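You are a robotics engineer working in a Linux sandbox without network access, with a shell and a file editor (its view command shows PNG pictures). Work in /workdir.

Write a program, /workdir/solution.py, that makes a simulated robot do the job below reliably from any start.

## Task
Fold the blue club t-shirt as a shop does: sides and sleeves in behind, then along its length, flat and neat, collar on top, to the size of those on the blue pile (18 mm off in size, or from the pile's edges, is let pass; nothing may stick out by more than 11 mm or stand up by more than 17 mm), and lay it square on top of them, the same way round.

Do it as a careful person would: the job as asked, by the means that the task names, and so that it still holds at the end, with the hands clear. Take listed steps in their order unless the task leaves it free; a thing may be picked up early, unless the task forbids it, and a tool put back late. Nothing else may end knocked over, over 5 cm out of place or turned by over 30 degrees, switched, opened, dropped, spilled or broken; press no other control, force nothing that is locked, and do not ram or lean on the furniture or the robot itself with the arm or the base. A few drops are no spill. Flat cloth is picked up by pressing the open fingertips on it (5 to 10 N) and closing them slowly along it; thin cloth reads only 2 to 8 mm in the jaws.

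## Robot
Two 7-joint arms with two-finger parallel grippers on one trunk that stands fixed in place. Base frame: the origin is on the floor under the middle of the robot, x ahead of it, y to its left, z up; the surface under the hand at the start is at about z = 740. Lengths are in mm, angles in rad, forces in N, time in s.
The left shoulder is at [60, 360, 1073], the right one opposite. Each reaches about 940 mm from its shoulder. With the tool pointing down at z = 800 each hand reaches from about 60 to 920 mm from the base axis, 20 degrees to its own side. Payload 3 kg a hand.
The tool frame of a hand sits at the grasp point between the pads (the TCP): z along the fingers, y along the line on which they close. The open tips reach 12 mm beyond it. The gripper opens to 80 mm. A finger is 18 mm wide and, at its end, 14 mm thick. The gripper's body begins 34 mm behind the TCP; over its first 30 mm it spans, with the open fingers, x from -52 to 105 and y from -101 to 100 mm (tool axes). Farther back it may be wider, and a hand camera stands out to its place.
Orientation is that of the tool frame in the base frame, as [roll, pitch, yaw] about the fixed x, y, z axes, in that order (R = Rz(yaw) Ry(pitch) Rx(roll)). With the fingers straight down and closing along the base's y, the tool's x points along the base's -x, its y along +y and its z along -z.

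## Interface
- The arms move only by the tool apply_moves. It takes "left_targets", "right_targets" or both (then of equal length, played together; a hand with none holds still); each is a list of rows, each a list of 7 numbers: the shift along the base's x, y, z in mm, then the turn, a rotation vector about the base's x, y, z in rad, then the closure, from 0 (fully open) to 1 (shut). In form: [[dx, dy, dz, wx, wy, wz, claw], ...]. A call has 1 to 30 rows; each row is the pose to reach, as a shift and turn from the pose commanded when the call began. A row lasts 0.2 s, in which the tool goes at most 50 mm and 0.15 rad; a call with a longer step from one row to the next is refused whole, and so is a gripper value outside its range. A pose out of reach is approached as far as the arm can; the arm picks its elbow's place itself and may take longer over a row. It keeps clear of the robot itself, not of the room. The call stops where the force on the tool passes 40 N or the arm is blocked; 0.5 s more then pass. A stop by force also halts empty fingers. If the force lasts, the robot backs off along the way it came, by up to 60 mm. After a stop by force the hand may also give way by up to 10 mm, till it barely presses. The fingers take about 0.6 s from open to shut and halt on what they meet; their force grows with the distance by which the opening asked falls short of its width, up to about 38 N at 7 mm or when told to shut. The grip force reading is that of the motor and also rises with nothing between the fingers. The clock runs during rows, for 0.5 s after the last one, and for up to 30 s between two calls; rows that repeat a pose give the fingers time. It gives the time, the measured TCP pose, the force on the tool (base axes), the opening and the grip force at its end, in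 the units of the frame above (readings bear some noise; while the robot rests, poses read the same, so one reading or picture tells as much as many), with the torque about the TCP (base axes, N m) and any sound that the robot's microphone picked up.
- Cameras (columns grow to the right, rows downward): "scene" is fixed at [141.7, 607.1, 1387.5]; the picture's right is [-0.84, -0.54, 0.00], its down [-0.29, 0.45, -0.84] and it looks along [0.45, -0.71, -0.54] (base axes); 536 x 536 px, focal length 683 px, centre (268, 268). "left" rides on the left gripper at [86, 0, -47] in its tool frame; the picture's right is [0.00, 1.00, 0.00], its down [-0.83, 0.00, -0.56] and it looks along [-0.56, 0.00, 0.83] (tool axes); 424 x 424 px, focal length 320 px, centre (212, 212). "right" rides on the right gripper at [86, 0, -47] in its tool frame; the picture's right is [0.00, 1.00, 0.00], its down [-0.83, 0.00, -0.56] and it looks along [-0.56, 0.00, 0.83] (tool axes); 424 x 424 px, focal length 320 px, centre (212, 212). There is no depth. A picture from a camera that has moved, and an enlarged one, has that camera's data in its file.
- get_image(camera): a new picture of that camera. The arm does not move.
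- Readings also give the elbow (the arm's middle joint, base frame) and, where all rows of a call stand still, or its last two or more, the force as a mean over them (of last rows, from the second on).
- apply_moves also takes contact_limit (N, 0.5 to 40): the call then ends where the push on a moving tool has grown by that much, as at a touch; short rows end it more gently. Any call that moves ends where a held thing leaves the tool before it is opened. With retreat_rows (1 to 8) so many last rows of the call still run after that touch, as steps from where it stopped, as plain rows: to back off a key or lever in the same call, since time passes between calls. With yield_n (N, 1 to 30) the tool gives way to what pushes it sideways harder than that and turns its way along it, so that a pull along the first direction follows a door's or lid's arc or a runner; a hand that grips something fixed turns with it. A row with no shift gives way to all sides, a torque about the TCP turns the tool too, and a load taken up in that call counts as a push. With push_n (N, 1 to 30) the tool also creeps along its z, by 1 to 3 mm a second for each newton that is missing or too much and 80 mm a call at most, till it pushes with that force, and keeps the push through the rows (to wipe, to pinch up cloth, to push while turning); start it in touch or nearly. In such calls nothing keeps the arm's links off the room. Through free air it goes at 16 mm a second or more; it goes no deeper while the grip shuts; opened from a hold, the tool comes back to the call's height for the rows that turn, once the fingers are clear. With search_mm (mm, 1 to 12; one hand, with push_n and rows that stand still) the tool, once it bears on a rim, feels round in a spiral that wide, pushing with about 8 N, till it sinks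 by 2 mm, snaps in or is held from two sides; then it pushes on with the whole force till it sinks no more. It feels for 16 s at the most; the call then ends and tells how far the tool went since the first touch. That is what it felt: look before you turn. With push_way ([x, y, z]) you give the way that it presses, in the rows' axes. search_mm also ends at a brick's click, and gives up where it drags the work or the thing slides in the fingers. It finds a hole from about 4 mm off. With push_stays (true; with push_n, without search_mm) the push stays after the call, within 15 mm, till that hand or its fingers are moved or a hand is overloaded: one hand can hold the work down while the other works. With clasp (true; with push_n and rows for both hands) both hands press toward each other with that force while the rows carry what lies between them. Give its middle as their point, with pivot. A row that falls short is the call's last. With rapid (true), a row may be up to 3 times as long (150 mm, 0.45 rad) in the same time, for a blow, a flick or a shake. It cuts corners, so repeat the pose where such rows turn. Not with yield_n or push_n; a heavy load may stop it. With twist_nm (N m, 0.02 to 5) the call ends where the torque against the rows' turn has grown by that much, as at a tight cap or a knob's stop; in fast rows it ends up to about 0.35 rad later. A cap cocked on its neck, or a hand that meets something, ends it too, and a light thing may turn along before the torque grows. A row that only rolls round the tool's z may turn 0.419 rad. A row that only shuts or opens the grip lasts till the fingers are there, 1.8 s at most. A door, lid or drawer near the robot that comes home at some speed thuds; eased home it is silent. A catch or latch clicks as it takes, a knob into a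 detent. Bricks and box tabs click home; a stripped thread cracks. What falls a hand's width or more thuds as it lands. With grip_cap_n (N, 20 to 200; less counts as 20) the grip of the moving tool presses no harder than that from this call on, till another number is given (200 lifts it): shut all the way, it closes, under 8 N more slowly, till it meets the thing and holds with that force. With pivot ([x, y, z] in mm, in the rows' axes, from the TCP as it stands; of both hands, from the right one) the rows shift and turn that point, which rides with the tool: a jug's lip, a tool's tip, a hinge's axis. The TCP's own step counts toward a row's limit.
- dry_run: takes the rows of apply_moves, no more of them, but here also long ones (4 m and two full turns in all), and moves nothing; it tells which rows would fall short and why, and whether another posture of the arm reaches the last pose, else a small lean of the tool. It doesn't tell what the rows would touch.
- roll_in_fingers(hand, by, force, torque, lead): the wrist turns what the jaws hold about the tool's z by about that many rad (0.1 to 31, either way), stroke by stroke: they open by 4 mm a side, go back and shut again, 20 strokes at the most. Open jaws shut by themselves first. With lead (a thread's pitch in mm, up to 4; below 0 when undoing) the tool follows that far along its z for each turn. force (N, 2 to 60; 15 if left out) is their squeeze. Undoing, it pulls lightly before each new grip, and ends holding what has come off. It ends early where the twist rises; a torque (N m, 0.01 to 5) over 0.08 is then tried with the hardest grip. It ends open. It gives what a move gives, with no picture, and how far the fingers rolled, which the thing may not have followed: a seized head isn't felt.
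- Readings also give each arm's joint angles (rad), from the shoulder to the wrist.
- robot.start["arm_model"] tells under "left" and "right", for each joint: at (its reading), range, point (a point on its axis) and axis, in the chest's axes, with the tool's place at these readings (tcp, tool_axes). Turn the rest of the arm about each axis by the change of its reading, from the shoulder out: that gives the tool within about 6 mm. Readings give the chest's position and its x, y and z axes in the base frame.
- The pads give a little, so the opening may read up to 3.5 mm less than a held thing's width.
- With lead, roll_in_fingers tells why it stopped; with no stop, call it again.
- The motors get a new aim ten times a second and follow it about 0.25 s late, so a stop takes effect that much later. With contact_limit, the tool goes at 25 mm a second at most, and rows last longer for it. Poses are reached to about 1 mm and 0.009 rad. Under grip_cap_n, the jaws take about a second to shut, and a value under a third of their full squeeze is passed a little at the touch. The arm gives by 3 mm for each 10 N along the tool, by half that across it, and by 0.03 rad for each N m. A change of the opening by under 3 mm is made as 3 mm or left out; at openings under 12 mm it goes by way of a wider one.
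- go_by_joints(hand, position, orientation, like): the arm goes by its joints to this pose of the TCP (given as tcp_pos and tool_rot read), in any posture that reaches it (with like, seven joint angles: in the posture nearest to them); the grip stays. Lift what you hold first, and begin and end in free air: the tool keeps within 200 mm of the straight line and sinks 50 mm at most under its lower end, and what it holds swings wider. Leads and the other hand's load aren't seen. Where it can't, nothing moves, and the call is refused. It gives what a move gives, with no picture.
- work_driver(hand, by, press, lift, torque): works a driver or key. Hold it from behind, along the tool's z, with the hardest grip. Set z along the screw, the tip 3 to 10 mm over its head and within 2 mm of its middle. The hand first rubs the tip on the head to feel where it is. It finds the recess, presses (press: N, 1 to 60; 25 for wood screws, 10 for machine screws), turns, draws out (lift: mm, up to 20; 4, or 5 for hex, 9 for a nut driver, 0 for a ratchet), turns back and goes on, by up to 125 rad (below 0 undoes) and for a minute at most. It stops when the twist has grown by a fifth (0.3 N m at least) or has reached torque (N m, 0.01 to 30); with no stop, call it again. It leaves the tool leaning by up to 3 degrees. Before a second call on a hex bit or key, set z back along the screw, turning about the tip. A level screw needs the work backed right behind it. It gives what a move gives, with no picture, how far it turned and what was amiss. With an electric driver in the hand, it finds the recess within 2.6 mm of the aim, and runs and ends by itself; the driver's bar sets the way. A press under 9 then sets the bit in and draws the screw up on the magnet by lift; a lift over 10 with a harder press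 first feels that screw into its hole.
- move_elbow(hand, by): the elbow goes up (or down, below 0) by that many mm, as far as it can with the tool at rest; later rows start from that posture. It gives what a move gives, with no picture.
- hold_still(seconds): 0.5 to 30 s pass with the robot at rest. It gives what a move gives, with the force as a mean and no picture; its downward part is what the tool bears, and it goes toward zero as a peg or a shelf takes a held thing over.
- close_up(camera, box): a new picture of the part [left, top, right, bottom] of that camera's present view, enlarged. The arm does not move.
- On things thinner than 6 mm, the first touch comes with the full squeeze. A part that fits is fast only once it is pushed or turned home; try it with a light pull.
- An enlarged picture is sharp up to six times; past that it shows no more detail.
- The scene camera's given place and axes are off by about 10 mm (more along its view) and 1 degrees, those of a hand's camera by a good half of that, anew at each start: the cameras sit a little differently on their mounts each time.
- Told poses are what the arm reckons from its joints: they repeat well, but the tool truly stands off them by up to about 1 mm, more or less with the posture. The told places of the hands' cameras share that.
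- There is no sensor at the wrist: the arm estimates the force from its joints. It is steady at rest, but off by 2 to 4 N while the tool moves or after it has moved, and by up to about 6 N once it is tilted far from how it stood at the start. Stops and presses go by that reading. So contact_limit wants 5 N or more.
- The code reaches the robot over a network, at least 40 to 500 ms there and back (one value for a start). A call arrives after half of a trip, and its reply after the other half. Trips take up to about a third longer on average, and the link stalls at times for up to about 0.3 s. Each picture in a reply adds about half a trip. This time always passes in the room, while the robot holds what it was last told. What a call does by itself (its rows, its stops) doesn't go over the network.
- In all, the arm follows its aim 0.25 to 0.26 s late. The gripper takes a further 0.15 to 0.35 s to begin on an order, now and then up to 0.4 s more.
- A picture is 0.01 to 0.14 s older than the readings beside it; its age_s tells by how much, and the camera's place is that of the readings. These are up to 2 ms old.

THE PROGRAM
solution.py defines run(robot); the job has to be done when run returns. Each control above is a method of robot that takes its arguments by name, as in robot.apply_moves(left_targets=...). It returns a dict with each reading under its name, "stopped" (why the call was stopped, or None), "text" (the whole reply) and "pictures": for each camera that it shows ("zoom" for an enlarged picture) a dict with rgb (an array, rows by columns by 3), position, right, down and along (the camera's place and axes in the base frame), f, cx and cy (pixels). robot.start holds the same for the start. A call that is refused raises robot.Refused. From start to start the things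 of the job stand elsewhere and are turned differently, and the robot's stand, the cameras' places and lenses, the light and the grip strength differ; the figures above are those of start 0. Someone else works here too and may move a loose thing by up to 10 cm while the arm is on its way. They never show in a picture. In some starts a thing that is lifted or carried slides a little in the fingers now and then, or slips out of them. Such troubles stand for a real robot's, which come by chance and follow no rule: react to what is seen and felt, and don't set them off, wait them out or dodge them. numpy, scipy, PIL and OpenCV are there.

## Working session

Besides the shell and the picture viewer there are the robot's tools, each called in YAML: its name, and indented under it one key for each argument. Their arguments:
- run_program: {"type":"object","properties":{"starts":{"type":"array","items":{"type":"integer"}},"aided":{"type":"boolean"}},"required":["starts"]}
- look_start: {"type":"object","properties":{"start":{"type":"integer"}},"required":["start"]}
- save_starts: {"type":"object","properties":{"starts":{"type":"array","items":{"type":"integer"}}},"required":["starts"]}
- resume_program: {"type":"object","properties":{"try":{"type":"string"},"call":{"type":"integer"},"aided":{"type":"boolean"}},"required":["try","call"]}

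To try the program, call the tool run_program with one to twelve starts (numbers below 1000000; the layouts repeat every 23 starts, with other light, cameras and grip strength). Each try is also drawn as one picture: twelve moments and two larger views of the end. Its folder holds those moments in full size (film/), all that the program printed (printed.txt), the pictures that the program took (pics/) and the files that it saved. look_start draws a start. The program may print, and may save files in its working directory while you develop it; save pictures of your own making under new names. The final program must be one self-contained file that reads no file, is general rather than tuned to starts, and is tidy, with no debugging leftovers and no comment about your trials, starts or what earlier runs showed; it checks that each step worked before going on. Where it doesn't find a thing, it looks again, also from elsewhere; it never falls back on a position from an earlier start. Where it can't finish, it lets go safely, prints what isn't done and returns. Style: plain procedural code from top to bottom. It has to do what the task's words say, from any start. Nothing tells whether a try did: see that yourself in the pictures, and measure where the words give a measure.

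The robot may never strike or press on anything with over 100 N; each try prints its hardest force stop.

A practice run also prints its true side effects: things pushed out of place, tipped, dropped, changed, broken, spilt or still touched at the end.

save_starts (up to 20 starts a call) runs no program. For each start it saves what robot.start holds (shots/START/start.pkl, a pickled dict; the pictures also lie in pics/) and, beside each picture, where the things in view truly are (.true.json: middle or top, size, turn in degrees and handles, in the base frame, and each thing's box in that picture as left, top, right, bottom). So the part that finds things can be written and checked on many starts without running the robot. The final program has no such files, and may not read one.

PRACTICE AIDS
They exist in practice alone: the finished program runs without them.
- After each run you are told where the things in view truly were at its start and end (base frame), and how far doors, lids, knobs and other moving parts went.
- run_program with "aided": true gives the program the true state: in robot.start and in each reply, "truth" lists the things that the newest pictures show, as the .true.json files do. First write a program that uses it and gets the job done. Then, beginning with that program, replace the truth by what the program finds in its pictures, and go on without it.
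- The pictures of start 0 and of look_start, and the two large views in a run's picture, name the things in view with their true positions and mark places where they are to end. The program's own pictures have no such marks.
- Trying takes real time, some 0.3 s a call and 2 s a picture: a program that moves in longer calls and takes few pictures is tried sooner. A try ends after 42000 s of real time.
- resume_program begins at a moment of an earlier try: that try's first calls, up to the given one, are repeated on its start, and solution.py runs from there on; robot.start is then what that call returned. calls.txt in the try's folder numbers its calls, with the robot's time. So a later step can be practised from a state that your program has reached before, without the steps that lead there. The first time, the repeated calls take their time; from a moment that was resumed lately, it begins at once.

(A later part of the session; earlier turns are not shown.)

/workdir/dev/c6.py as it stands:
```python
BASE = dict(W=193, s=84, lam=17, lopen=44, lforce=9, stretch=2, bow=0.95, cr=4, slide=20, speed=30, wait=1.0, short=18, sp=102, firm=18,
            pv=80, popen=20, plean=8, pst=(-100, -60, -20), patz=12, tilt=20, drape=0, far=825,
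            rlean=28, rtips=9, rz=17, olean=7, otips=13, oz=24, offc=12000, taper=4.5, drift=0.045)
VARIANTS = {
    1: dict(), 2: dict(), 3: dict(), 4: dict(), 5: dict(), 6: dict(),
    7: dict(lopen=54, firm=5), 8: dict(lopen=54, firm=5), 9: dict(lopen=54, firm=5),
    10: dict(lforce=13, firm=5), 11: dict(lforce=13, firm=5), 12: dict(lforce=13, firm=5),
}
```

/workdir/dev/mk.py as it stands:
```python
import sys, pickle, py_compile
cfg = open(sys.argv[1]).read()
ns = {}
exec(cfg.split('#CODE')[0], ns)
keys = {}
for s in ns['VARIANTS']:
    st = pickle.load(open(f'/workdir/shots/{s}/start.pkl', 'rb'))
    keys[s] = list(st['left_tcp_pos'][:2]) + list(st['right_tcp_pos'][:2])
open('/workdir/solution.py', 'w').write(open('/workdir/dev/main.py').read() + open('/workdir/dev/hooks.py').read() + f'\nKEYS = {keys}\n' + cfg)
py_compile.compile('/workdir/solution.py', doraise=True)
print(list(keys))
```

View /tmp/m.png

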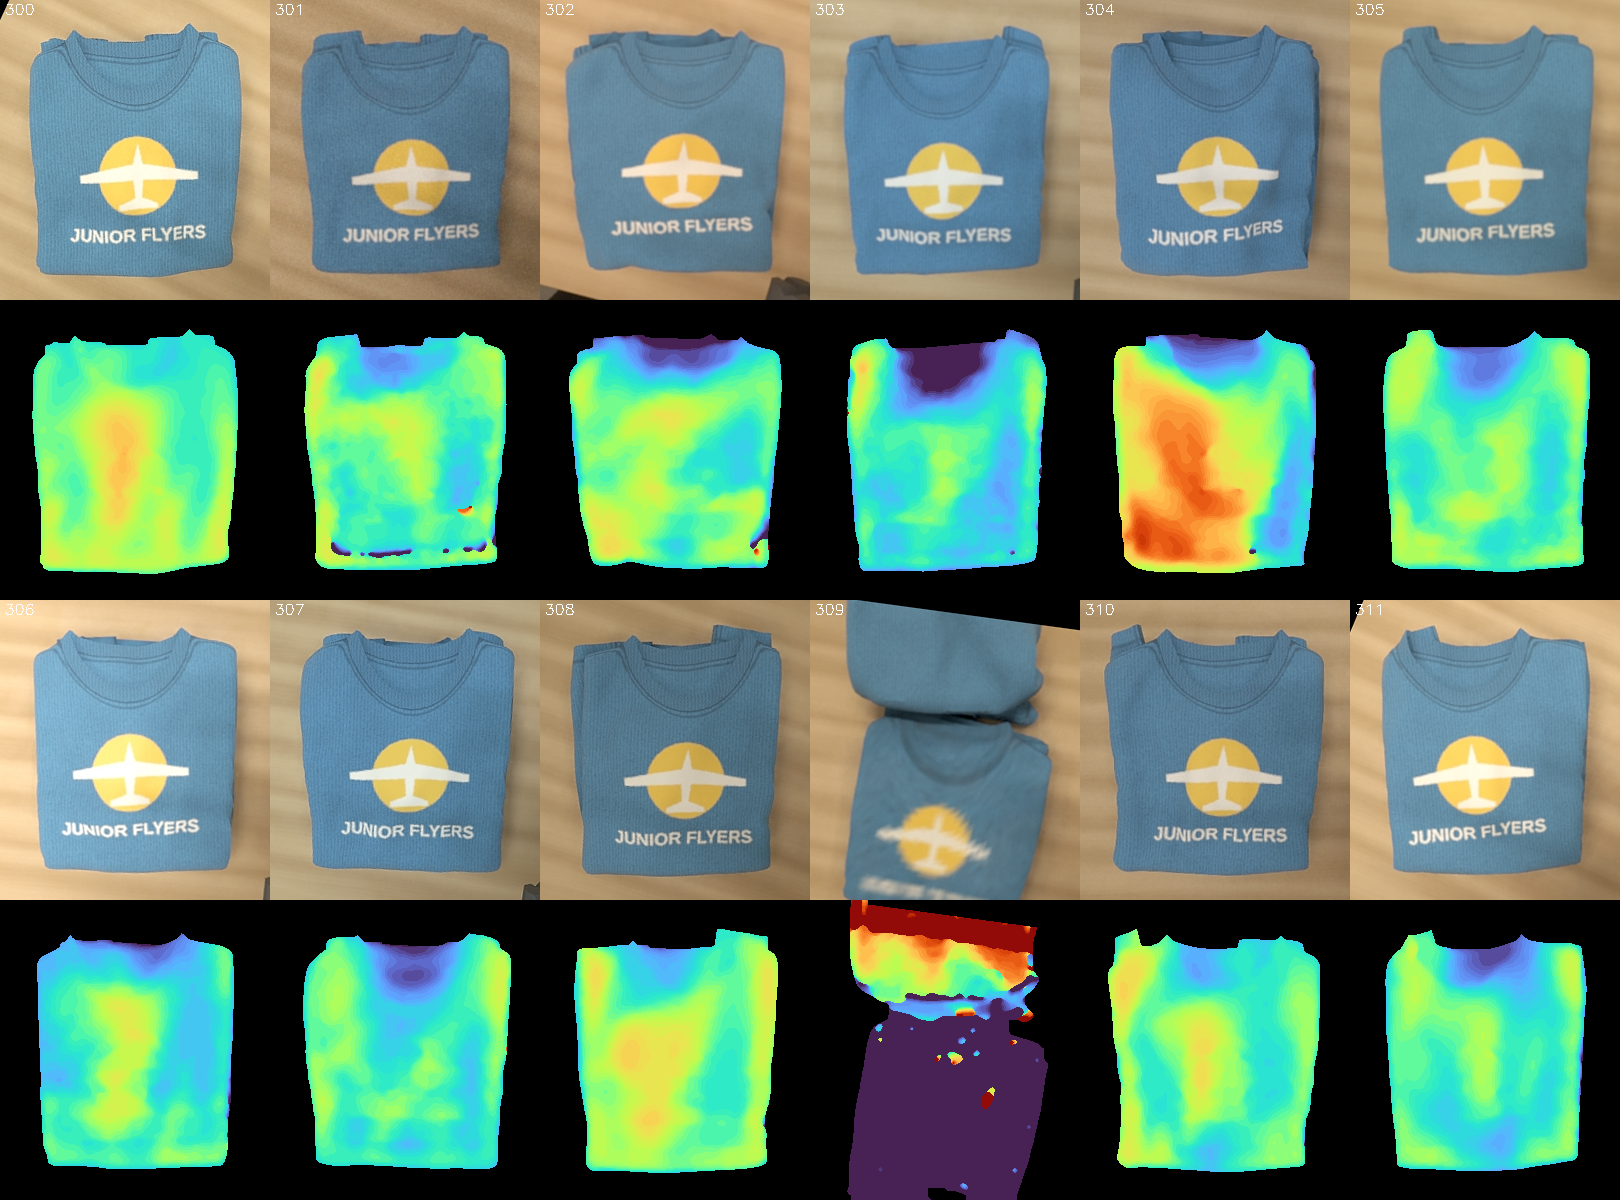

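```bash
cd /workdir/dev; wc -l main.py hooks.py c6.py mk.py p1.py; cat main.py
```

```text
  620 main.py
   71 hooks.py
    8 c6.py
   11 mk.py
   31 p1.py
  741 total
"""Fold a spread t-shirt as a shop does and lay it on the pile.

A hand's pose is seven numbers: x, y, z, the yaw of the jaws in degrees, the way the fingers lean
(a level vector, in degrees) and the closure. u runs from the hem to the collar, v to the left of u.
"""
import cv2
import numpy as np
from scipy.interpolate import CubicHermiteSpline
from scipy.optimize import least_squares
from scipy.spatial.transform import Rotation as Rot

TABLE = 740.0
TOUCH = TABLE + 15          # height of the TCP when the tips press on one layer of cloth
PILE_TOP = TABLE + 41
STRIP_Y = 140.0
STRIP_YAW = 7.0
STATION_Y = -130.0
SHOULDER = {'left': np.array([60.0, 360.0]), 'right': np.array([60.0, -360.0])}
SHOULDER_Z = 1073.0
SIDE = {'left': 1, 'right': -1}
DOWN = Rot.from_matrix(np.diag([-1.0, 1.0, -1.0]))
CAMERA_AT = np.array([86.0, 0.0, -47.0])
CAMERA_TILT = 34.0

POSE = {}
READING = {}
MOUNT_ERROR = {'left': np.zeros(6), 'right': np.zeros(6)}
GRIP_CAPS = [34, 36]


class Trouble(Exception):
    """A step did not work and could not be made good."""


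# ---------------------------------------------------------------- geometry

def axes(yaw):
    """Unit vectors along a heading (degrees) and to the left of it."""
    a = np.radians(yaw)
    return np.array([np.cos(a), np.sin(a)]), np.array([-np.sin(a), np.cos(a)])


def heading(direction):
    return float(np.degrees(np.arctan2(direction[1], direction[0])))


def spot(origin, yaw, along, across):
    u, v = axes(yaw)
    return origin + along * u + across * v


def leaning(lean):
    return Rot.from_rotvec(np.radians([lean[1], -lean[0], 0.0]))


def rotation(pose):
    return leaning(pose[4:6]) * Rot.from_euler('z', pose[3], degrees=True) * DOWN


# ---------------------------------------------------------------- moving

def take_readings(reply):
    READING.update(reply)
    for hand, side in SIDE.items():
        turn = Rot.from_euler('xyz', reply[hand + '_tool_rot'])
        fingers = turn.apply([0, 0, 1])
        lean = fingers[:2] * np.degrees(np.arccos(np.clip(-fingers[2], -1, 1))) / max(np.hypot(*fingers[:2]), 1e-9)
        yaw = heading((leaning(lean).inv() * turn).apply([-1, 0, 0]))
        yaw = (yaw + 65 * side + 180) % 360 - 180 - 65 * side
        closure = POSE[hand][6] if hand in POSE else 1 - reply[hand + '_gripper_width'] / 80
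        POSE[hand] = np.array([*reply[hand + '_tcp_pos'], yaw, *lean, closure])


def pose(hand, xy=None, z=None, yaw=None, lean=None, opening=None):
    """The hand's present pose with some parts of it changed."""
    new = POSE[hand].copy()
    for part, value in ((slice(0, 2), xy), (2, z), (3, yaw), (slice(4, 6), lean)):
        if value is not None:
            new[part] = value
    if opening is not None:
        new[6] = 1 - opening / 80
    return new


def move(robot, ways, step=48.0, **options):
    """Play a list of poses for each hand together; tell whether the last ones were reached."""
    hands = list(ways)
    marks = np.array([[POSE[hand], *ways[hand]] for hand in hands]).swapaxes(0, 1)
    rows = []
    for a, b in zip(marks, marks[1:]):
        turn = np.abs(b - a)[:, 3] + np.linalg.norm((b - a)[:, 4:6], axis=1)
        count = int(max(np.linalg.norm((b - a)[:, :3], axis=1).max() / step, turn.max() / 8)) + 1
        rows += [a + (b - a) * k / count for k in range(1, count + 1)]
    before = marks[0]
    for first in range(0, len(rows), 30):
        part = rows[first:first + 30]
        targets = {hand + '_targets': [[*(row[i, :3] - before[i, :3]).tolist(),
                                        *(rotation(row[i]) * rotation(before[i]).inv()).as_rotvec().tolist(),
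                                        float(np.clip(row[i, 6], 0, 1))] for row in part]
                   for i, hand in enumerate(hands)}
        before = part[-1]
        for i, hand in enumerate(hands):
            POSE[hand][6] = before[i, 6]
        try:
            reply = robot.apply_moves(**targets, **options)
        except robot.Refused as why:  #DEV
            log('REFUSED', why)  #DEV
            take_readings(robot.hold_still(seconds=0.5))  #DEV
            return False  #DEV
        except robot.Refused:
            take_readings(robot.hold_still(seconds=0.5))
            return False
        take_readings(reply)
        if reply['stopped'] or 'out of reach' in reply['text']: log('   !!', reply['stopped'], [l for l in reply['text'].split('\n') if 'reach' in l], np.round(before[:, :6]).tolist())  #DEV
        if reply['stopped'] or any(np.linalg.norm(POSE[hand][:3] - before[i, :3]) > 15 for i, hand in enumerate(hands)):
            return False
    return True


def upright_joints(hand, goal):
    """Rough joint angles for a pose, with the elbow straight above the line from the shoulder to the wrist."""
    wrist = goal[:3] - 210 * rotation(goal).apply([0, 0, 1])
    out = wrist[:2] - SHOULDER[hand]
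    bearing = np.radians(heading(out))
    level, rise = np.linalg.norm(out) - 88, wrist[2] - SHOULDER_Z
    bend = np.arccos(np.clip((level ** 2 + rise ** 2 - 327 ** 2 - 393 ** 2) / (2 * 327 * 393), -1, 1))
    upper = np.arctan2(level, rise) - 0.55 * bend - 0.25
    return [-SIDE[hand] * bearing, upper, 0.0, bend + 0.47, 0.0, 1.2, SIDE[hand] * (np.radians(goal[3]) - bearing)]


def travel(robot, hand, goal):
    """Go through free air to a pose, by the joints if that can be done, so that the arm keeps a good posture."""
    if np.abs(goal - POSE[hand])[:6].max() > 3:
        try:
            t0 = READING['time']  #DEV
            take_readings(robot.go_by_joints(hand=hand, position=goal[:3].tolist(), like=upright_joints(hand, goal),
                                             orientation=rotation(goal).as_euler('xyz').tolist()))
            jlog(hand, goal, t0)  #DEV
        except robot.Refused as why:  #DEV
            log('   !! joints refused', hand, goal[:6].round(), why)  #DEV
            move(robot, {hand: [pose(hand, z=max(POSE[hand][2], goal[2]))]})  #DEV
        except robot.Refused:
            move(robot, {hand: [pose(hand, z=max(POSE[hand][2], goal[2]))]})
    return np.abs((goal - POSE[hand]) * [1, 1, 1, 3, 3, 3, 80]).max() < 3 or move(robot, {hand: [goal]})


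def park(robot, hand):
    """Take a hand out of the way."""
    if np.linalg.norm(POSE[hand][:2] - (420, 560 * SIDE[hand])) > 20:
        travel(robot, hand, pose(hand, (420, 560 * SIDE[hand]), TABLE + 320, np.clip(POSE[hand][3], -90, 90), (0, 0), 80))


def other(hand):
    return 'left' if hand == 'right' else 'right'


# ---------------------------------------------------------------- seeing

def picture(robot, hand):
    pic = dict(robot.get_image(camera=hand)['pictures'][hand], hand=hand)
    pic['blue'] = blueness(pic['rgb'])
    return pic


def look_down(robot, hand, xy, height, yaw, tilt=CAMERA_TILT):
    """Take a picture with a hand's camera at some height over a place, the other hand out of the way."""
    goal = pose(hand, yaw=yaw, lean=-tilt * axes(yaw)[0], opening=80)
    goal[:3] = [*xy, TABLE + height] - rotation(goal).apply(CAMERA_AT)
    park(robot, other(hand))
    travel(robot, hand, goal)
    return picture(robot, hand)


def blueness(rgb):
    """About 1 on the blue cloth and 0 on all that is grey, white or warm in colour."""
    rgb = cv2.GaussianBlur(rgb.astype(np.float32), (0, 0), 0.6) + 10
    tint = np.log(rgb[..., 2] / rgb[..., 0])
    blue = tint[tint > 0.25]
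    level = np.median(blue) if blue.size > 500 else 0.55
    return np.clip(1 + (tint - level) / 0.7, 0, 1).astype(np.float32)


def in_sight(pic, margin):
    """1 where a picture shows the room, 0 near its rim and behind the open fingers."""
    h, w = pic['rgb'].shape[:2]
    seen = np.zeros((h, w), np.float32)
    seen[1:-1, 1:-1] = 1
    seen[int(0.73 * h):, :int(0.24 * w)] = 0
    seen[int(0.73 * h):, int(0.76 * w):] = 0
    return cv2.erode(seen, np.ones((2 * margin + 1,) * 2))


def grid(centre, half, step):
    steps = np.arange(-half, half + step, step)
    return np.dstack(np.meshgrid(centre[0] + steps, centre[1] + steps, indexing='ij'))


def sample(pic, image, xy, z):
    """The values that an image has at the points xy of the level plane z."""
    error = MOUNT_ERROR[pic['hand']]
    told = np.column_stack([pic['right'], pic['down'], pic['along']])
    place, frame = pic['position'] + told @ error[3:], told @ Rot.from_rotvec(error[:3]).as_matrix()
    p = (np.dstack([xy, np.full(xy.shape[:2], z)]) - place) @ frame
    px = (p[..., :2] / np.maximum(p[..., 2:], 1.0) * pic['f'] + [pic['cx'] - 0.5, pic['cy'] - 0.5]).astype(np.float32)
    return cv2.remap(image, px[..., 0], px[..., 1], cv2.INTER_LINEAR)


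def patch(pic, xy, z, near, area=(15000, 1e6)):
    """Filled mask, over the points xy, of the blue patch of some size that lies nearest to a place."""
    step = xy[1, 0, 0] - xy[0, 0, 0]
    mask = (sample(pic, pic['blue'], xy, z) > 0.5).astype(np.uint8)
    found = [c for c in cv2.findContours(mask, cv2.RETR_EXTERNAL, cv2.CHAIN_APPROX_NONE)[0]
             if area[0] < cv2.contourArea(c) * step ** 2 < area[1]]
    mask[:] = 0
    if found:
        at = tuple(map(float, (near - xy[0, 0])[::-1] / step))
        cv2.drawContours(mask, [max(found, key=lambda c: cv2.pointPolygonTest(c, at, True))], -1, 1, -1)
    return mask


def outline(pic, near, z, area):
    """Points round the blue thing nearest to a place (None if there is none), and whether all of it shows."""
    xy = grid(near, 520, 1)
    mask = patch(pic, xy, z, near, area)
    if not mask.any():
        return None, False
    blur = int(round(1.5 * (pic['position'][2] - z) / pic['f']))
    mask = cv2.dilate(mask, cv2.getStructuringElement(cv2.MORPH_ELLIPSE, (2 * blur + 1,) * 2))
    rim = mask > cv2.erode(mask, np.ones((3, 3)))
    return xy[rim], bool(sample(pic, in_sight(pic, 1), xy, z)[rim].min() > 0.5)


def middle_of(points):
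    return (points.min(0) + points.max(0)) / 2


def survey(robot, hand, near, z, height, area, what, yaw=-180):
    """Outline of a blue thing, seen whole from straight above; looks round about where it isn't found."""
    around = [(0, 0), (0, -150), (0, 150), (-120, 0), (120, 0)]
    at = np.array(near, float)
    for _ in range(7):
        pic = look_down(robot, hand, spot(at, yaw, 0.1 * height, 0), height, yaw)
        points, whole = outline(pic, at, z, area)
        keep(pic, what)  #DEV
        if points is None:
            around = around[1:] + around[:1]
            at = np.array(near, float) + around[0]
        elif whole and np.linalg.norm(middle_of(points) - at) < 0.15 * height:
            return points
        else:
            height += 0 if whole else 20
            at = middle_of(points)
    raise Trouble(f'the {what} was not found')


def calibrate(robot, hand, centre):
    """Find the mounting error of a hand's camera that makes three views of the spread shirt agree."""
    side = SIDE[hand]
    y = side * max(side * centre[1], 30)
    pics = [look_down(robot, hand, (430, y + 60 * side), 520, 0, 28),
            look_down(robot, hand, (centre[0], y + 120 * side), 390, -90 * side, 25),
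            look_down(robot, hand, (centre[0] - 60, y), 580, -180 * side)]
    xy = grid(centre, 330, 3)
    images = [cv2.GaussianBlur(p['blue'], (0, 0), 2.8 * p['f'] / (p['position'][2] - TABLE)) for p in pics]
    shirt = cv2.dilate(patch(pics[-1], xy, TABLE, centre), np.ones((13, 13))) > 0
    seen = [shirt & (sample(p, in_sight(p, 10), xy, TABLE) > 0.99) for p in pics]
    scale = np.array([0.01] * 3 + [6.0] * 3)
    trust = np.array([1.5, 1.5, 8.0, 1.5, 1.5, 1.0])

    def misfit(x):
        MOUNT_ERROR[hand] = x * scale
        views = [sample(p, image, xy, TABLE + 2) for p, image in zip(pics, images)]
        return np.concatenate([(views[i] - views[j])[seen[i] & seen[j]] for i in range(3) for j in range(i)] + [trust * x])

    def slopes(x):
        return np.column_stack([(misfit(x + d) - misfit(x - d)) / 0.2 for d in 0.1 * np.eye(6)])

    fit = least_squares(misfit, np.zeros(6), slopes, max_nfev=15).x
    log('calibrate', hand, np.round(fit, 2))  #DEV
    MOUNT_ERROR[hand] = fit * scale
    return np.abs(fit).max() < 4.5


def profile(points, origin, yaw, stations):
    """How far an outline reaches along a heading at each of some offsets to the left of the origin."""
    u, v = axes(yaw)
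    along, across = (points - origin) @ u, (points - origin) @ v
    return np.array([along[np.abs(across - s) < 1.5].max(initial=-1e3) for s in stations])


def edge(points, origin, yaw, start, end):
    """Distance from the origin and outward heading of the straight edge that lies toward a heading."""
    stations = np.arange(start, end, 4.0)
    reach = profile(points, origin, yaw, stations)
    i, j = np.triu_indices(len(stations), len(stations) // 3)
    slope = np.median((reach[j] - reach[i]) / (stations[j] - stations[i]))
    return np.median(reach - slope * stations), yaw - np.degrees(np.arctan(slope))


def spread_pose(points):
    """Middle of the hem, heading, width at the hem and length of the spread shirt."""
    hem = points.mean(0)
    stations = np.arange(-300, 300, 10.0)
    yaw = min(np.arange(-90, 90, 2.0), key=lambda a: np.minimum(
        np.abs(profile(points, hem, a + 90, stations) - profile(points, hem, a - 90, -stations)), 40).sum())
    for _ in range(2):
        hem = spot(hem, yaw, -edge(points, hem, yaw + 180, -140, 140)[0], 0)
        left, left_yaw = edge(points, hem, yaw + 90, -240, -20)
        right, right_yaw = edge(points, hem, yaw - 90, 20, 240)
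        hem = spot(hem, yaw, 0, (left - right) / 2)
        yaw = (left_yaw + right_yaw) / 2
    return hem, yaw, left + right, ((points - hem) @ axes(yaw)[0]).max()


def box_pose(points, yaw):
    """Middle, heading, width and length of a folded piece whose heading is roughly known."""
    middle = middle_of(points)
    for _ in range(3):
        along = (points - middle) @ axes(yaw)[0]
        middle = spot(middle, yaw, (along.max() + along.min()) / 2, 0)
        span = 0.35 * np.ptp(along)
        left, left_yaw = edge(points, middle, yaw + 90, -span, span)
        right, right_yaw = edge(points, middle, yaw - 90, -span, span)
        middle = spot(middle, yaw, 0, (left - right) / 2)
        yaw = (left_yaw + right_yaw) / 2
    return middle, yaw, left + right, np.ptp(along)


# ---------------------------------------------------------------- handling cloth

def lean_for(hand, xy, yaw):
    """A lean along the fingers' width that brings a far place within reach."""
    out = xy - SHOULDER[hand]
    way = axes(yaw)[0]
    way = way * np.sign(way @ out)
    return way * np.clip(0.35 * (np.linalg.norm(out) - 775), 0, 18)


def thinnest_grip():
    return min(READING[hand + '_gripper_width'] for hand in SIDE)


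def raised(poses, height):
    return {hand: goal + [0, 0, height, 0, 0, 0, 0] for hand, goal in poses.items()}


def move_both(robot, poses, step=48.0, **options):
    return move(robot, {hand: [both[hand] for both in poses] for hand in SIDE}, step, **options)


def meet(robot, goals):
    """Bring both hands to their poses, the last of the way together."""
    apart = goals['left'][:2] - goals['right'][:2]
    apart *= max(0.0, 140 / np.linalg.norm(apart) - 0.5)
    if any(np.linalg.norm(POSE[hand][:3] - goals[hand][:3]) > 120 for hand in SIDE):
        for hand in sorted(SIDE, key=lambda h: SIDE[h] * POSE[h][1]):
            travel(robot, hand, goals[hand] + np.r_[SIDE[hand] * apart, np.zeros(5)])
    return move_both(robot, [goals])


def pinch(robot, poses, force):
    """Press the open tips of both hands on the cloth and close them; tell the thinner of the two grips."""
    if not (meet(robot, raised(poses, 110)) and move_both(robot, [raised(poses, 20)])):
        raise Trouble('the hands could not reach the shirt')
    move_both(robot, [raised(poses, 2)], 10, contact_limit=6)
    move(robot, {hand: [pose(hand)] * 3 + [pose(hand, opening=0)] for hand in SIDE}, push_n=force, push_way=[0, 0, -1])
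    show('pinched')  #DEV
    for _ in range(2):
        if all(READING[hand + '_gripper_force'] > V['firm'] for hand in SIDE):
            break
        GRIP_CAPS.reverse()
        move(robot, {hand: [pose(hand)] for hand in SIDE}, grip_cap_n=GRIP_CAPS[0])
        show('fixed')  #DEV
    return thinnest_grip()


def release(robot, opening):
    move(robot, {hand: [pose(hand, opening=opening), pose(hand, z=POSE[hand][2] + 3, opening=opening)] for hand in SIDE})
    move_both(robot, [raised(POSE, 40), raised(POSE, 110)], 36)
    show('released')  #DEV


def fold_side(robot, line, goal, side):
    """Lift the shirt by a fold line, let the side hang, and lay the line down at the goal with the side behind.

    Tells whether the cloth could be picked up.
    """
    yaw = heading(line['left'] - line['right'])
    u, v = axes(yaw)
    out = side * v
    inward = np.clip(215 - min((goal[hand] - line[hand]) @ out for hand in SIDE), 20, 175)
    turn = heading(goal['left'] - goal['right']) - yaw
    yaws = {'left': yaw - 180, 'right': yaw}
    if pinch(robot, {hand: pose(hand, xy, TOUCH, yaws[hand], lean_for(hand, xy, yaws[hand]), 30)
                     for hand, xy in line.items()}, 7) < ONE_LAYER:
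        release(robot, 30)
        return False
    up, down = {}, {}
    for hand, xy in line.items():
        taut = 2 * SIDE[hand] * u
        top, end, end_yaw = xy + taut - inward * out, goal[hand] + taut, yaws[hand] + turn
        up[hand] = [pose(hand, xy + taut - 0.1 * inward * out, TOUCH + 28), pose(hand, top, TOUCH + 190)]
        down[hand] = [pose(hand, top + 165 * out, TOUCH + 14), pose(hand, end, TOUCH + 6, end_yaw, lean_for(hand, end, end_yaw))]
    move(robot, up, step=30)
    show('top')  #DEV
    move(robot, down, step=25)
    show('laid')  #DEV
    release(robot, 22)
    return True


def back_to_back(xy, z, yaw, tilt=0.0, opening=0):
    """Poses of both hands on a line across the shirt, leaning apart so that the grippers clear each other."""
    u, v = axes(yaw)
    return {hand: pose(hand, xy + side * (V['s'] + (0 if opening else V['stretch'])) / 2 * v, z, yaw - 90 * side, tilt * u - side * V['lam'] * v, opening)
            for hand, side in SIDE.items()}


def lay_on_pile(robot, crease, crease_yaw, length, pile):
    """Lift the strip by its crease till both halves hang, and lay them on the pile from its far edge on."""
    middle, yaw = pile[:2]
    top, drop, tilt = PILE_TOP + TOUCH - TABLE, length / 2 - V['short'], V['tilt']
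    spine = spot(middle, yaw, -V['sp'], 0)
    touch = spot(spine, yaw, drop + V['slide'] + 10, 0)
    if not move_both(robot, [back_to_back(crease, TOUCH + 35, crease_yaw), back_to_back(crease, TOUCH + 0.75 * drop, crease_yaw),
                             back_to_back(crease, top + drop + 35, crease_yaw, tilt / 2),
                             back_to_back(touch, top + drop + 35, yaw, tilt)], V['speed']):
        log('!! no way to the pile')  #DEV
    if V['wait']:
        take_readings(robot.hold_still(seconds=V['wait']))
    show('hang'); side_view(robot, 'hang')  #DEV
    way = [back_to_back(touch, top + drop + 15 - V['drape'], yaw, tilt)]
    for angle in (10, 30, 50, 70):
        a = np.radians(angle)
        way.append(back_to_back(spot(touch, yaw, -drop * np.sin(a) - V['slide'] * angle / 90, 0),
                                top + (V['bow'] * drop - 0.6 * V['drape']) * np.cos(a) + 8, yaw, tilt * (1 - angle / 70)))
    move_both(robot, way + [back_to_back(spine, top + 16, yaw)], 25)
    show('laid')  #DEV
    release(robot, 30)
    move(robot, {hand: [pose(hand, spot(POSE[hand][:2], yaw, 0, side * 60))] for hand, side in SIDE.items()})


def press_edges(robot, middle, yaw):
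    """Press both side edges flat near the crease, where they spring up."""
    v = axes(yaw)[1]
    presses = [{hand: pose(hand, spot(middle, yaw, along, side * V['pv']), PILE_TOP + 12 + V['patz'], yaw - 90 * side, -side * V['plean'] * v, V['popen'])
                for hand, side in SIDE.items()} for along in V['pst']]
    if meet(robot, raised(presses[0], 115)):
        move_both(robot, [raised(press, height) for press in presses for height in (45, 12, 0, 0, 45)], 30)
    move_both(robot, [raised(POSE, 70)])
    show('pressed')  #DEV


# ---------------------------------------------------------------- moving the pile

def find_pile(robot, near, yaw):
    pile = box_pose(survey(robot, 'right', near, PILE_TOP - 9, 450, FOLDED_AREA, 'pile', -90), yaw)
    show('pile'); log('pile', *pile, piles())  #DEV
    return pile


def shove(robot, pile, goal, goal_yaw):
    """Steer the pile sideways along a smooth curve, the open fingers of the right hand against a side of it.

    From the left the hand leans back to keep clear of a shirt on top, from the right a little forward to keep
    clear of what stands beside the pile. The pile tapers, so it turns a little and drifts toward its wide end.
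    """
    middle, yaw, wide, _ = pile
    span = np.linalg.norm(goal - middle)
    side = -np.sign((goal - middle) @ axes(yaw)[1])
    goal = spot(goal, goal_yaw, -V['drift'] * span * max(0.0, 1 - abs(goal_yaw - yaw) / 60), 0)
    lean, tips, z = (V['rlean'], V['rtips'], TABLE + V['rz']) if side > 0 else (-V['olean'], V['otips'], TABLE + V['oz'])
    curve = CubicHermiteSpline([0, 1], [middle, goal], [-side * span * axes(a)[1] for a in (yaw, goal_yaw)])
    off_middle = -side * np.clip(V['offc'] * np.radians(goal_yaw - yaw) / span, -25, 25)

    def at(share, gap=0.0, height=z):
        facing = heading(curve(share, 1)) + 90 * side
        xy = spot(curve(share), facing, off_middle, side * (wide / 2 + tips + gap))
        return pose('right', xy, height, facing + side * (90 + V['taper']), -side * lean * axes(facing)[1], 80)

    gap = 28 if side > 0 else 12
    park(robot, 'left')
    if not travel(robot, 'right', at(0, gap, z + 140)):
        raise Trouble('the hand could not reach the pile')
    move(robot, {'right': [at(0, gap, z + 50)]})
    move(robot, {'right': [at(0, gap)]}, step=10, contact_limit=8)
    show('down')  #DEV
    low = POSE['right'][2] + 2 if READING['stopped'] else z
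    if low < z + 12:
        way = [at(0, 6, low), at(0, 0, low)]
        way += [at(d / span, 0, low if d < 35 else z) for d in np.unique(np.r_[6, np.arange(16, span - 10, 19), span - 6, span])]
        move(robot, {'right': way}, step=30)
        show('shoved'); log('   wanted', goal, goal_yaw, at(1)[:4], 'off', off_middle)  #DEV
        move(robot, {'right': [pose('right', spot(POSE['right'][:2], POSE['right'][3], 25, 0))]}, step=30)
    move(robot, {'right': [pose('right', z=z + 140)]}, step=36)


def slide_pile(robot, pile, goal, goal_yaw):
    """Bring the pile to a goal and tell where it then lies."""
    wide = pile[2]
    for _ in range(3):
        shove(robot, (*pile[:2], wide, pile[3]), goal, goal_yaw)
        pile = find_pile(robot, goal, goal_yaw)
        short = (goal - pile[0]) @ axes(pile[1])[1]
        if abs(short) < 20:
            break
        if abs(short) < 150:
            goal, goal_yaw = spot(pile[0], pile[1], 0, short), pile[1]
    return pile


def station_for(pile):
    """A place and heading within reach of both hands to which an even curve brings the pile."""
    middle, yaw = pile[:2]
    for turn in range(0, 40, 2):
        way = axes(yaw + turn / 2)[1]
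        station = middle + way * (STATION_Y - middle[1]) / way[1]
        if np.linalg.norm(spot(station, yaw + turn, 150, 43) - SHOULDER['left']) < V['far']:
            break
    return station, yaw + turn


# ---------------------------------------------------------------- the job

SHIRT_AREA = (75000, 300000)
FOLDED_AREA = (25000, 90000)
ONE_LAYER = 1.5
TWO_LAYERS = 4.9


def fold_left(robot, near, width):
    """Fold the left side behind, drawing the shirt to where it leaves room for the pile; tell hem, heading, length."""
    for _ in range(3):
        hem, yaw, spread, length = spread_pose(survey(robot, 'left', near, TABLE + 2, 600, SHIRT_AREA, 'shirt'))
        log('spread', hem, yaw, spread, length)  #DEV
        marks = {'left': (length - 47, width / 2 - 2), 'right': (14, width / 2)}
        line = {hand: spot(hem, yaw, *mark) for hand, mark in marks.items()}
        goal_hem = np.array([np.clip(hem[0], 280, 310), STRIP_Y])
        while True:
            goal = {hand: spot(goal_hem, STRIP_YAW, *mark) for hand, mark in marks.items()}
            if all(d[1] > max(40, 1.2 * abs(d[0])) for d in (goal[hand] - line[hand] for hand in SIDE)):
                break
            goal_hem[1] += 5
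        if fold_side(robot, line, goal, 1):
            return goal_hem, STRIP_YAW, length
    raise Trouble('the left side could not be picked up')


def fold_right(robot, hem, yaw, length, width):
    """Fold the right side behind, at the given width from the left edge; tell middle and heading."""
    for _ in range(3):
        points = survey(robot, 'left', spot(hem, yaw, length / 2, -80), TABLE + 6, 560, SHIRT_AREA, 'shirt')
        yaw = edge(points, hem, yaw + 90, -length + 60, -10)[1] - 90
        hem = spot(hem, yaw, -edge(points, hem, yaw + 180, -90, 90)[0], 0)
        hem = spot(hem, yaw, 0, edge(points, hem, yaw + 90, -length + 60, -10)[0] - width / 2)
        log('half', hem, yaw, *edge(points, hem, yaw - 90, 20, 240), profile(points, hem, yaw + 90, -np.arange(10, 460, 40)).round())  #DEV
        if ((points - hem) @ axes(yaw)[1]).max() > width / 2 + 30:
            raise Trouble('the left side did not go in behind')
        line = {'left': spot(hem, yaw, length - 47, -width / 2 + 2), 'right': spot(hem, yaw, 14, -width / 2 + 2)}
        if fold_side(robot, line, {hand: spot(xy, yaw, 0, -3) for hand, xy in line.items()}, -1):
            return spot(hem, yaw, length / 2, 0), yaw
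    raise Trouble('the right side could not be picked up')


def find_strip(robot, near, yaw, width):
    points = survey(robot, 'left', near, TABLE + 8, 540, SHIRT_AREA, 'shirt')
    strip = box_pose(points, yaw)
    report('strip', points, *strip)  #DEV
    if np.ptp(points @ axes(strip[1])[1]) > width + 40:
        raise Trouble('the right side did not go in behind')
    return strip


def fold_onto_pile(robot, strip, pile):
    """Pinch the body and both folded-in sides half way along the strip, and fold it there onto the pile."""
    for attempt in range(4):
        middle, yaw, _, length = strip = find_strip(robot, *strip[:3])
        crease = spot(middle, yaw, V['cr'], 0)
        grip = pinch(robot, back_to_back(crease, TOUCH, yaw, opening=V['lopen'] + 4 * attempt), V['lforce'])
        if grip > (TWO_LAYERS if attempt < 3 else ONE_LAYER):
            return lay_on_pile(robot, crease, yaw, length, pile)
        release(robot, V['lopen'])
        move(robot, {hand: [pose(hand, spot(POSE[hand][:2], yaw, 0, side * 60))] for hand, side in SIDE.items()})
    raise Trouble('the shirt could not be picked up by its middle')


def look_placed(robot, pile, name):  #DEV
    points = survey(robot, 'right', pile[0], PILE_TOP + 12, 400, FOLDED_AREA, name, -90)  #DEV
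    report(name, points, *box_pose(points, pile[1]))  #DEV
    log('pile now', piles())  #DEV
    stereo(robot, 'right', pile[0], pile[1], 41, 's' + name)  #DEV


def do_job(robot):
    shirt = middle_of(survey(robot, 'left', (540, 30), TABLE + 2, 600, SHIRT_AREA, 'shirt'))
    calibrate(robot, 'right', shirt)
    home = find_pile(robot, (620, -450), 0)
    calibrate(robot, 'left', shirt)
    width = V['W']

    hem, yaw, length = fold_left(robot, shirt, width)
    middle, yaw = fold_right(robot, hem, yaw, length, width)
    strip = find_strip(robot, middle, yaw, width)

    home = find_pile(robot, *home[:2])
    pile = slide_pile(robot, home, *station_for(home))
    fold_onto_pile(robot, strip, pile)
    press_edges(robot, *pile[:2])
    look_placed(robot, pile, 'placed')  #DEV
    slide_pile(robot, pile, *home[:2])
    park(robot, 'right')


def run(robot):
    take_readings(robot.start)
    dev_start(robot)  #DEV
    try:
        do_job(robot)
    except Trouble as why:
        print('Not done:', why)
```

```bash
cd /workdir/dev; cat hooks.py; echo ------; cat c6.py; echo -----; cat mk.py; echo -----; cat p1.py; ls ../runs
```

```text
import pickle, time
V = {}
TRUTH = {}
DEV = {'n': 0, 't0': time.time()}


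def log(*a):
    with open('log.txt', 'a') as f, np.printoptions(precision=1, suppress=True, linewidth=200):
        print(*[round(x, 1) if isinstance(x, float) else x for x in a], file=f)


def keep(pic, name):
    DEV['n'] += 1
    d = {k: v for k, v in pic.items() if k != 'blue'}
    d['err'] = MOUNT_ERROR.get(pic.get('hand'), np.zeros(6)).copy()
    pickle.dump(d, open(f"{DEV['n']:02d}_{name}.pkl", 'wb'))


def side_view(robot, name):
    keep(robot.get_image(camera='scene')['pictures']['scene'], name + 'S')


def show(tag):
    for t in READING.get('truth') or []:
        TRUTH[t['name'], round(t['centre'][2] / 10) if 'folded' in t['name'] else 0] = t
    t = TRUTH.get(('blue club t-shirt', 0), {})
    hands = ' '.join(f"{h[0].upper()}{np.round(POSE[h][:4]).astype(int).tolist()} w{READING[h + '_gripper_width']}/{READING[h + '_gripper_force']} Fz{READING[h + '_force'][2]}" for h in SIDE if POSE[h][2] < 1000)
    log(f"[{tag}] t={READING['time']} real={time.time() - DEV['t0']:.0f}", hands, 'top', t.get('top_z'), 'c', [int(x) for x in t.get('centre', [])], 'neck', [int(x) for x in t.get('neck', [])], [[int(x) for x in c] for c in t.get('own_corners', [])])


def report(tag, points, middle, yaw, wide, long):
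    show(tag)
    st = np.linspace(-long / 2 + 8, long / 2 - 35, 9)
    log('  ', tag, middle, yaw, wide, long, 'L', profile(points, middle, yaw + 90, -st).round(), 'R', profile(points, middle, yaw - 90, st).round())


def aim(robot, hand, eye, target):
    eye = np.array(eye, float); d = np.array(target, float) - eye
    tilt = np.degrees(np.arctan2(np.hypot(*d[:2]), -d[2]))
    yaw = heading(d)
    yaw = (yaw + 65 * SIDE[hand] + 180) % 360 - 180 - 65 * SIDE[hand]
    goal = pose(hand, yaw=yaw, lean=(tilt - CAMERA_TILT) * axes(yaw)[0], opening=80)
    goal[:3] = eye - rotation(goal).apply(CAMERA_AT)
    mid = goal.copy(); mid[2] = max(goal[2], 950)
    move(robot, {hand: [mid, goal]})


def dev_start(robot):
    key = robot.start['left_tcp_pos'][:2] + robot.start['right_tcp_pos'][:2]
    V.update(BASE)
    if VARIANTS:
        k = min(VARIANTS, key=lambda s: np.abs(np.array(KEYS[s]) - key).sum())
        V.update(VARIANTS[k])
    log(V)
    show('start')


def stereo(robot, hand, c, yaw, lift, name):
    for du, dv in ((0, 0), (0, 45), (45, 10), (0, -35), (-45, -10)):
        keep(look_down(robot, hand, spot(spot(c, yaw, du, dv), -90, 30, 0), lift + 330, -90), name)


def piles():
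    return [([int(x) for x in t['centre']], t['yaw'] + 90) for k, t in sorted(TRUTH.items(), reverse=True) if 'folded' in t['name']]


def jlog(hand, goal, t0):
    if V.get('jlog') or READING['stopped']:
        log('   joints', hand, goal[:6].round(), 'dt', READING['time'] - t0, 'miss', np.abs(goal - POSE[hand])[:6].max(), 'like', np.array(upright_joints(hand, goal)), 'got', np.array(READING[hand + '_joint angles']), READING['stopped'])
------
BASE = dict(W=193, s=84, lam=17, lopen=44, lforce=9, stretch=2, bow=0.95, cr=4, slide=20, speed=30, wait=1.0, short=18, sp=102, firm=18,
            pv=80, popen=20, plean=8, pst=(-100, -60, -20), patz=12, tilt=20, drape=0, far=825,
            rlean=28, rtips=9, rz=17, olean=7, otips=13, oz=24, offc=12000, taper=4.5, drift=0.045)
VARIANTS = {
    1: dict(), 2: dict(), 3: dict(), 4: dict(), 5: dict(), 6: dict(),
    7: dict(lopen=54, firm=5), 8: dict(lopen=54, firm=5), 9: dict(lopen=54, firm=5),
    10: dict(lforce=13, firm=5), 11: dict(lforce=13, firm=5), 12: dict(lforce=13, firm=5),
}
-----
import sys, pickle, py_compile
cfg = open(sys.argv[1]).read()
ns = {}
exec(cfg.split('#CODE')[0], ns)
keys = {}
for s in ns['VARIANTS']:
    st = pickle.load(open(f'/workdir/shots/{s}/start.pkl', 'rb'))
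    keys[s] = list(st['left_tcp_pos'][:2]) + list(st['right_tcp_pos'][:2])
open('/workdir/solution.py', 'w').write(open('/workdir/dev/main.py').read() + open('/workdir/dev/hooks.py').read() + f'\nKEYS = {keys}\n' + cfg)
py_compile.compile('/workdir/solution.py', doraise=True)
print(list(keys))
-----
BASE = dict(s=84, stretch=2, lam=17)
VARIANTS = {}
#CODE
def do_job(robot):
    pts = survey(robot, 'left', (540, 30), TABLE + 2, 600, SHIRT_AREA, 'shirt')
    calibrate(robot, 'right', middle_of(pts))
    home = find_pile(robot, (620, -450), 0)
    st = station_for(home)
    share = 1.0
    while share > 0.1:
        g = home[0] + share * (st - home[0])
        d = (pts - g) @ np.column_stack(axes(home[1]))
        if not ((np.abs(d[:, 0]) < 135) & (np.abs(d[:, 1]) < 150)).any():
            break
        share -= 0.02
    log('station', st, 'goal', g)
    shove(robot, home, g)
    pile = find_pile(robot, g, home[1])
    shove(robot, pile, home[0])
    find_pile(robot, home[0], home[1])
    log('AIR')
    u, v = axes(home[1])
    for side, a, b in ((-1, home[0], st), (1, st, home[0])):
        at = lambda xy, z: pose('right', xy + side * 130 * v, z, home[1] + 90 * side, -(42 if side > 0 else 0) * v, 80)
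        ok = travel(robot, {'right': [at(a, 900)]})
        ok2 = move(robot, {'right': [at(a, 825 if side < 0 else 820), at(b, 825 if side < 0 else 820), at(b, 900)]})
        log('air', side, ok, ok2, READING['right_joint angles'])
    far = spot(st, home[1], 140, 0)
    both = back_to_back(far, 1070, home[1])
    travel(robot, {h: [both[h] + np.r_[SIDE[h] * 60 * v, np.zeros(5)]] for h in SIDE})
    log('both', move_both(robot, [both, back_to_back(spot(st, home[1], -105, 0), 830, home[1])], 40))
002_start1
004_start0
005_start29
005_start52
005_start6
005_start75
007_start121
007_start144
007_start167
007_start190
007_start213
007_start236
007_start259
007_start29
007_start52
007_start6
007_start75
007_start98
008_start6
009_start75
010_start0
010_start1
010_start12
010_start18
010_start19
010_start21
010_start3
010_start5
010_start7
010_start9
011_start0
011_start1
011_start12
011_start14
011_start18
011_start19
011_start22
011_start3
011_start4
011_start5
011_start7
011_start9
012_start0
013_start0
013_start1
013_start12
013_start14
013_start18
013_start19
013_start22
013_start3
013_start4
013_start5
013_start7
013_start9
014_start0
014_start1
014_start12
014_start14
014_start18
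014_start19
014_start22
014_start3
014_start4
014_start5
014_start7
014_start9
015_start1
015_start14
015_start18
015_start19
015_start21
015_start3
015_start4
015_start5
016_start0
016_start1
016_start14
016_start19
016_start2
016_start3
017_start0
017_start1
017_start14
017_start18
017_start19
017_start3
018_start300
018_start301
018_start302
018_start303
018_start304
018_start305
018_start306
018_start307
018_start308
018_start309
018_start310
018_start311
```

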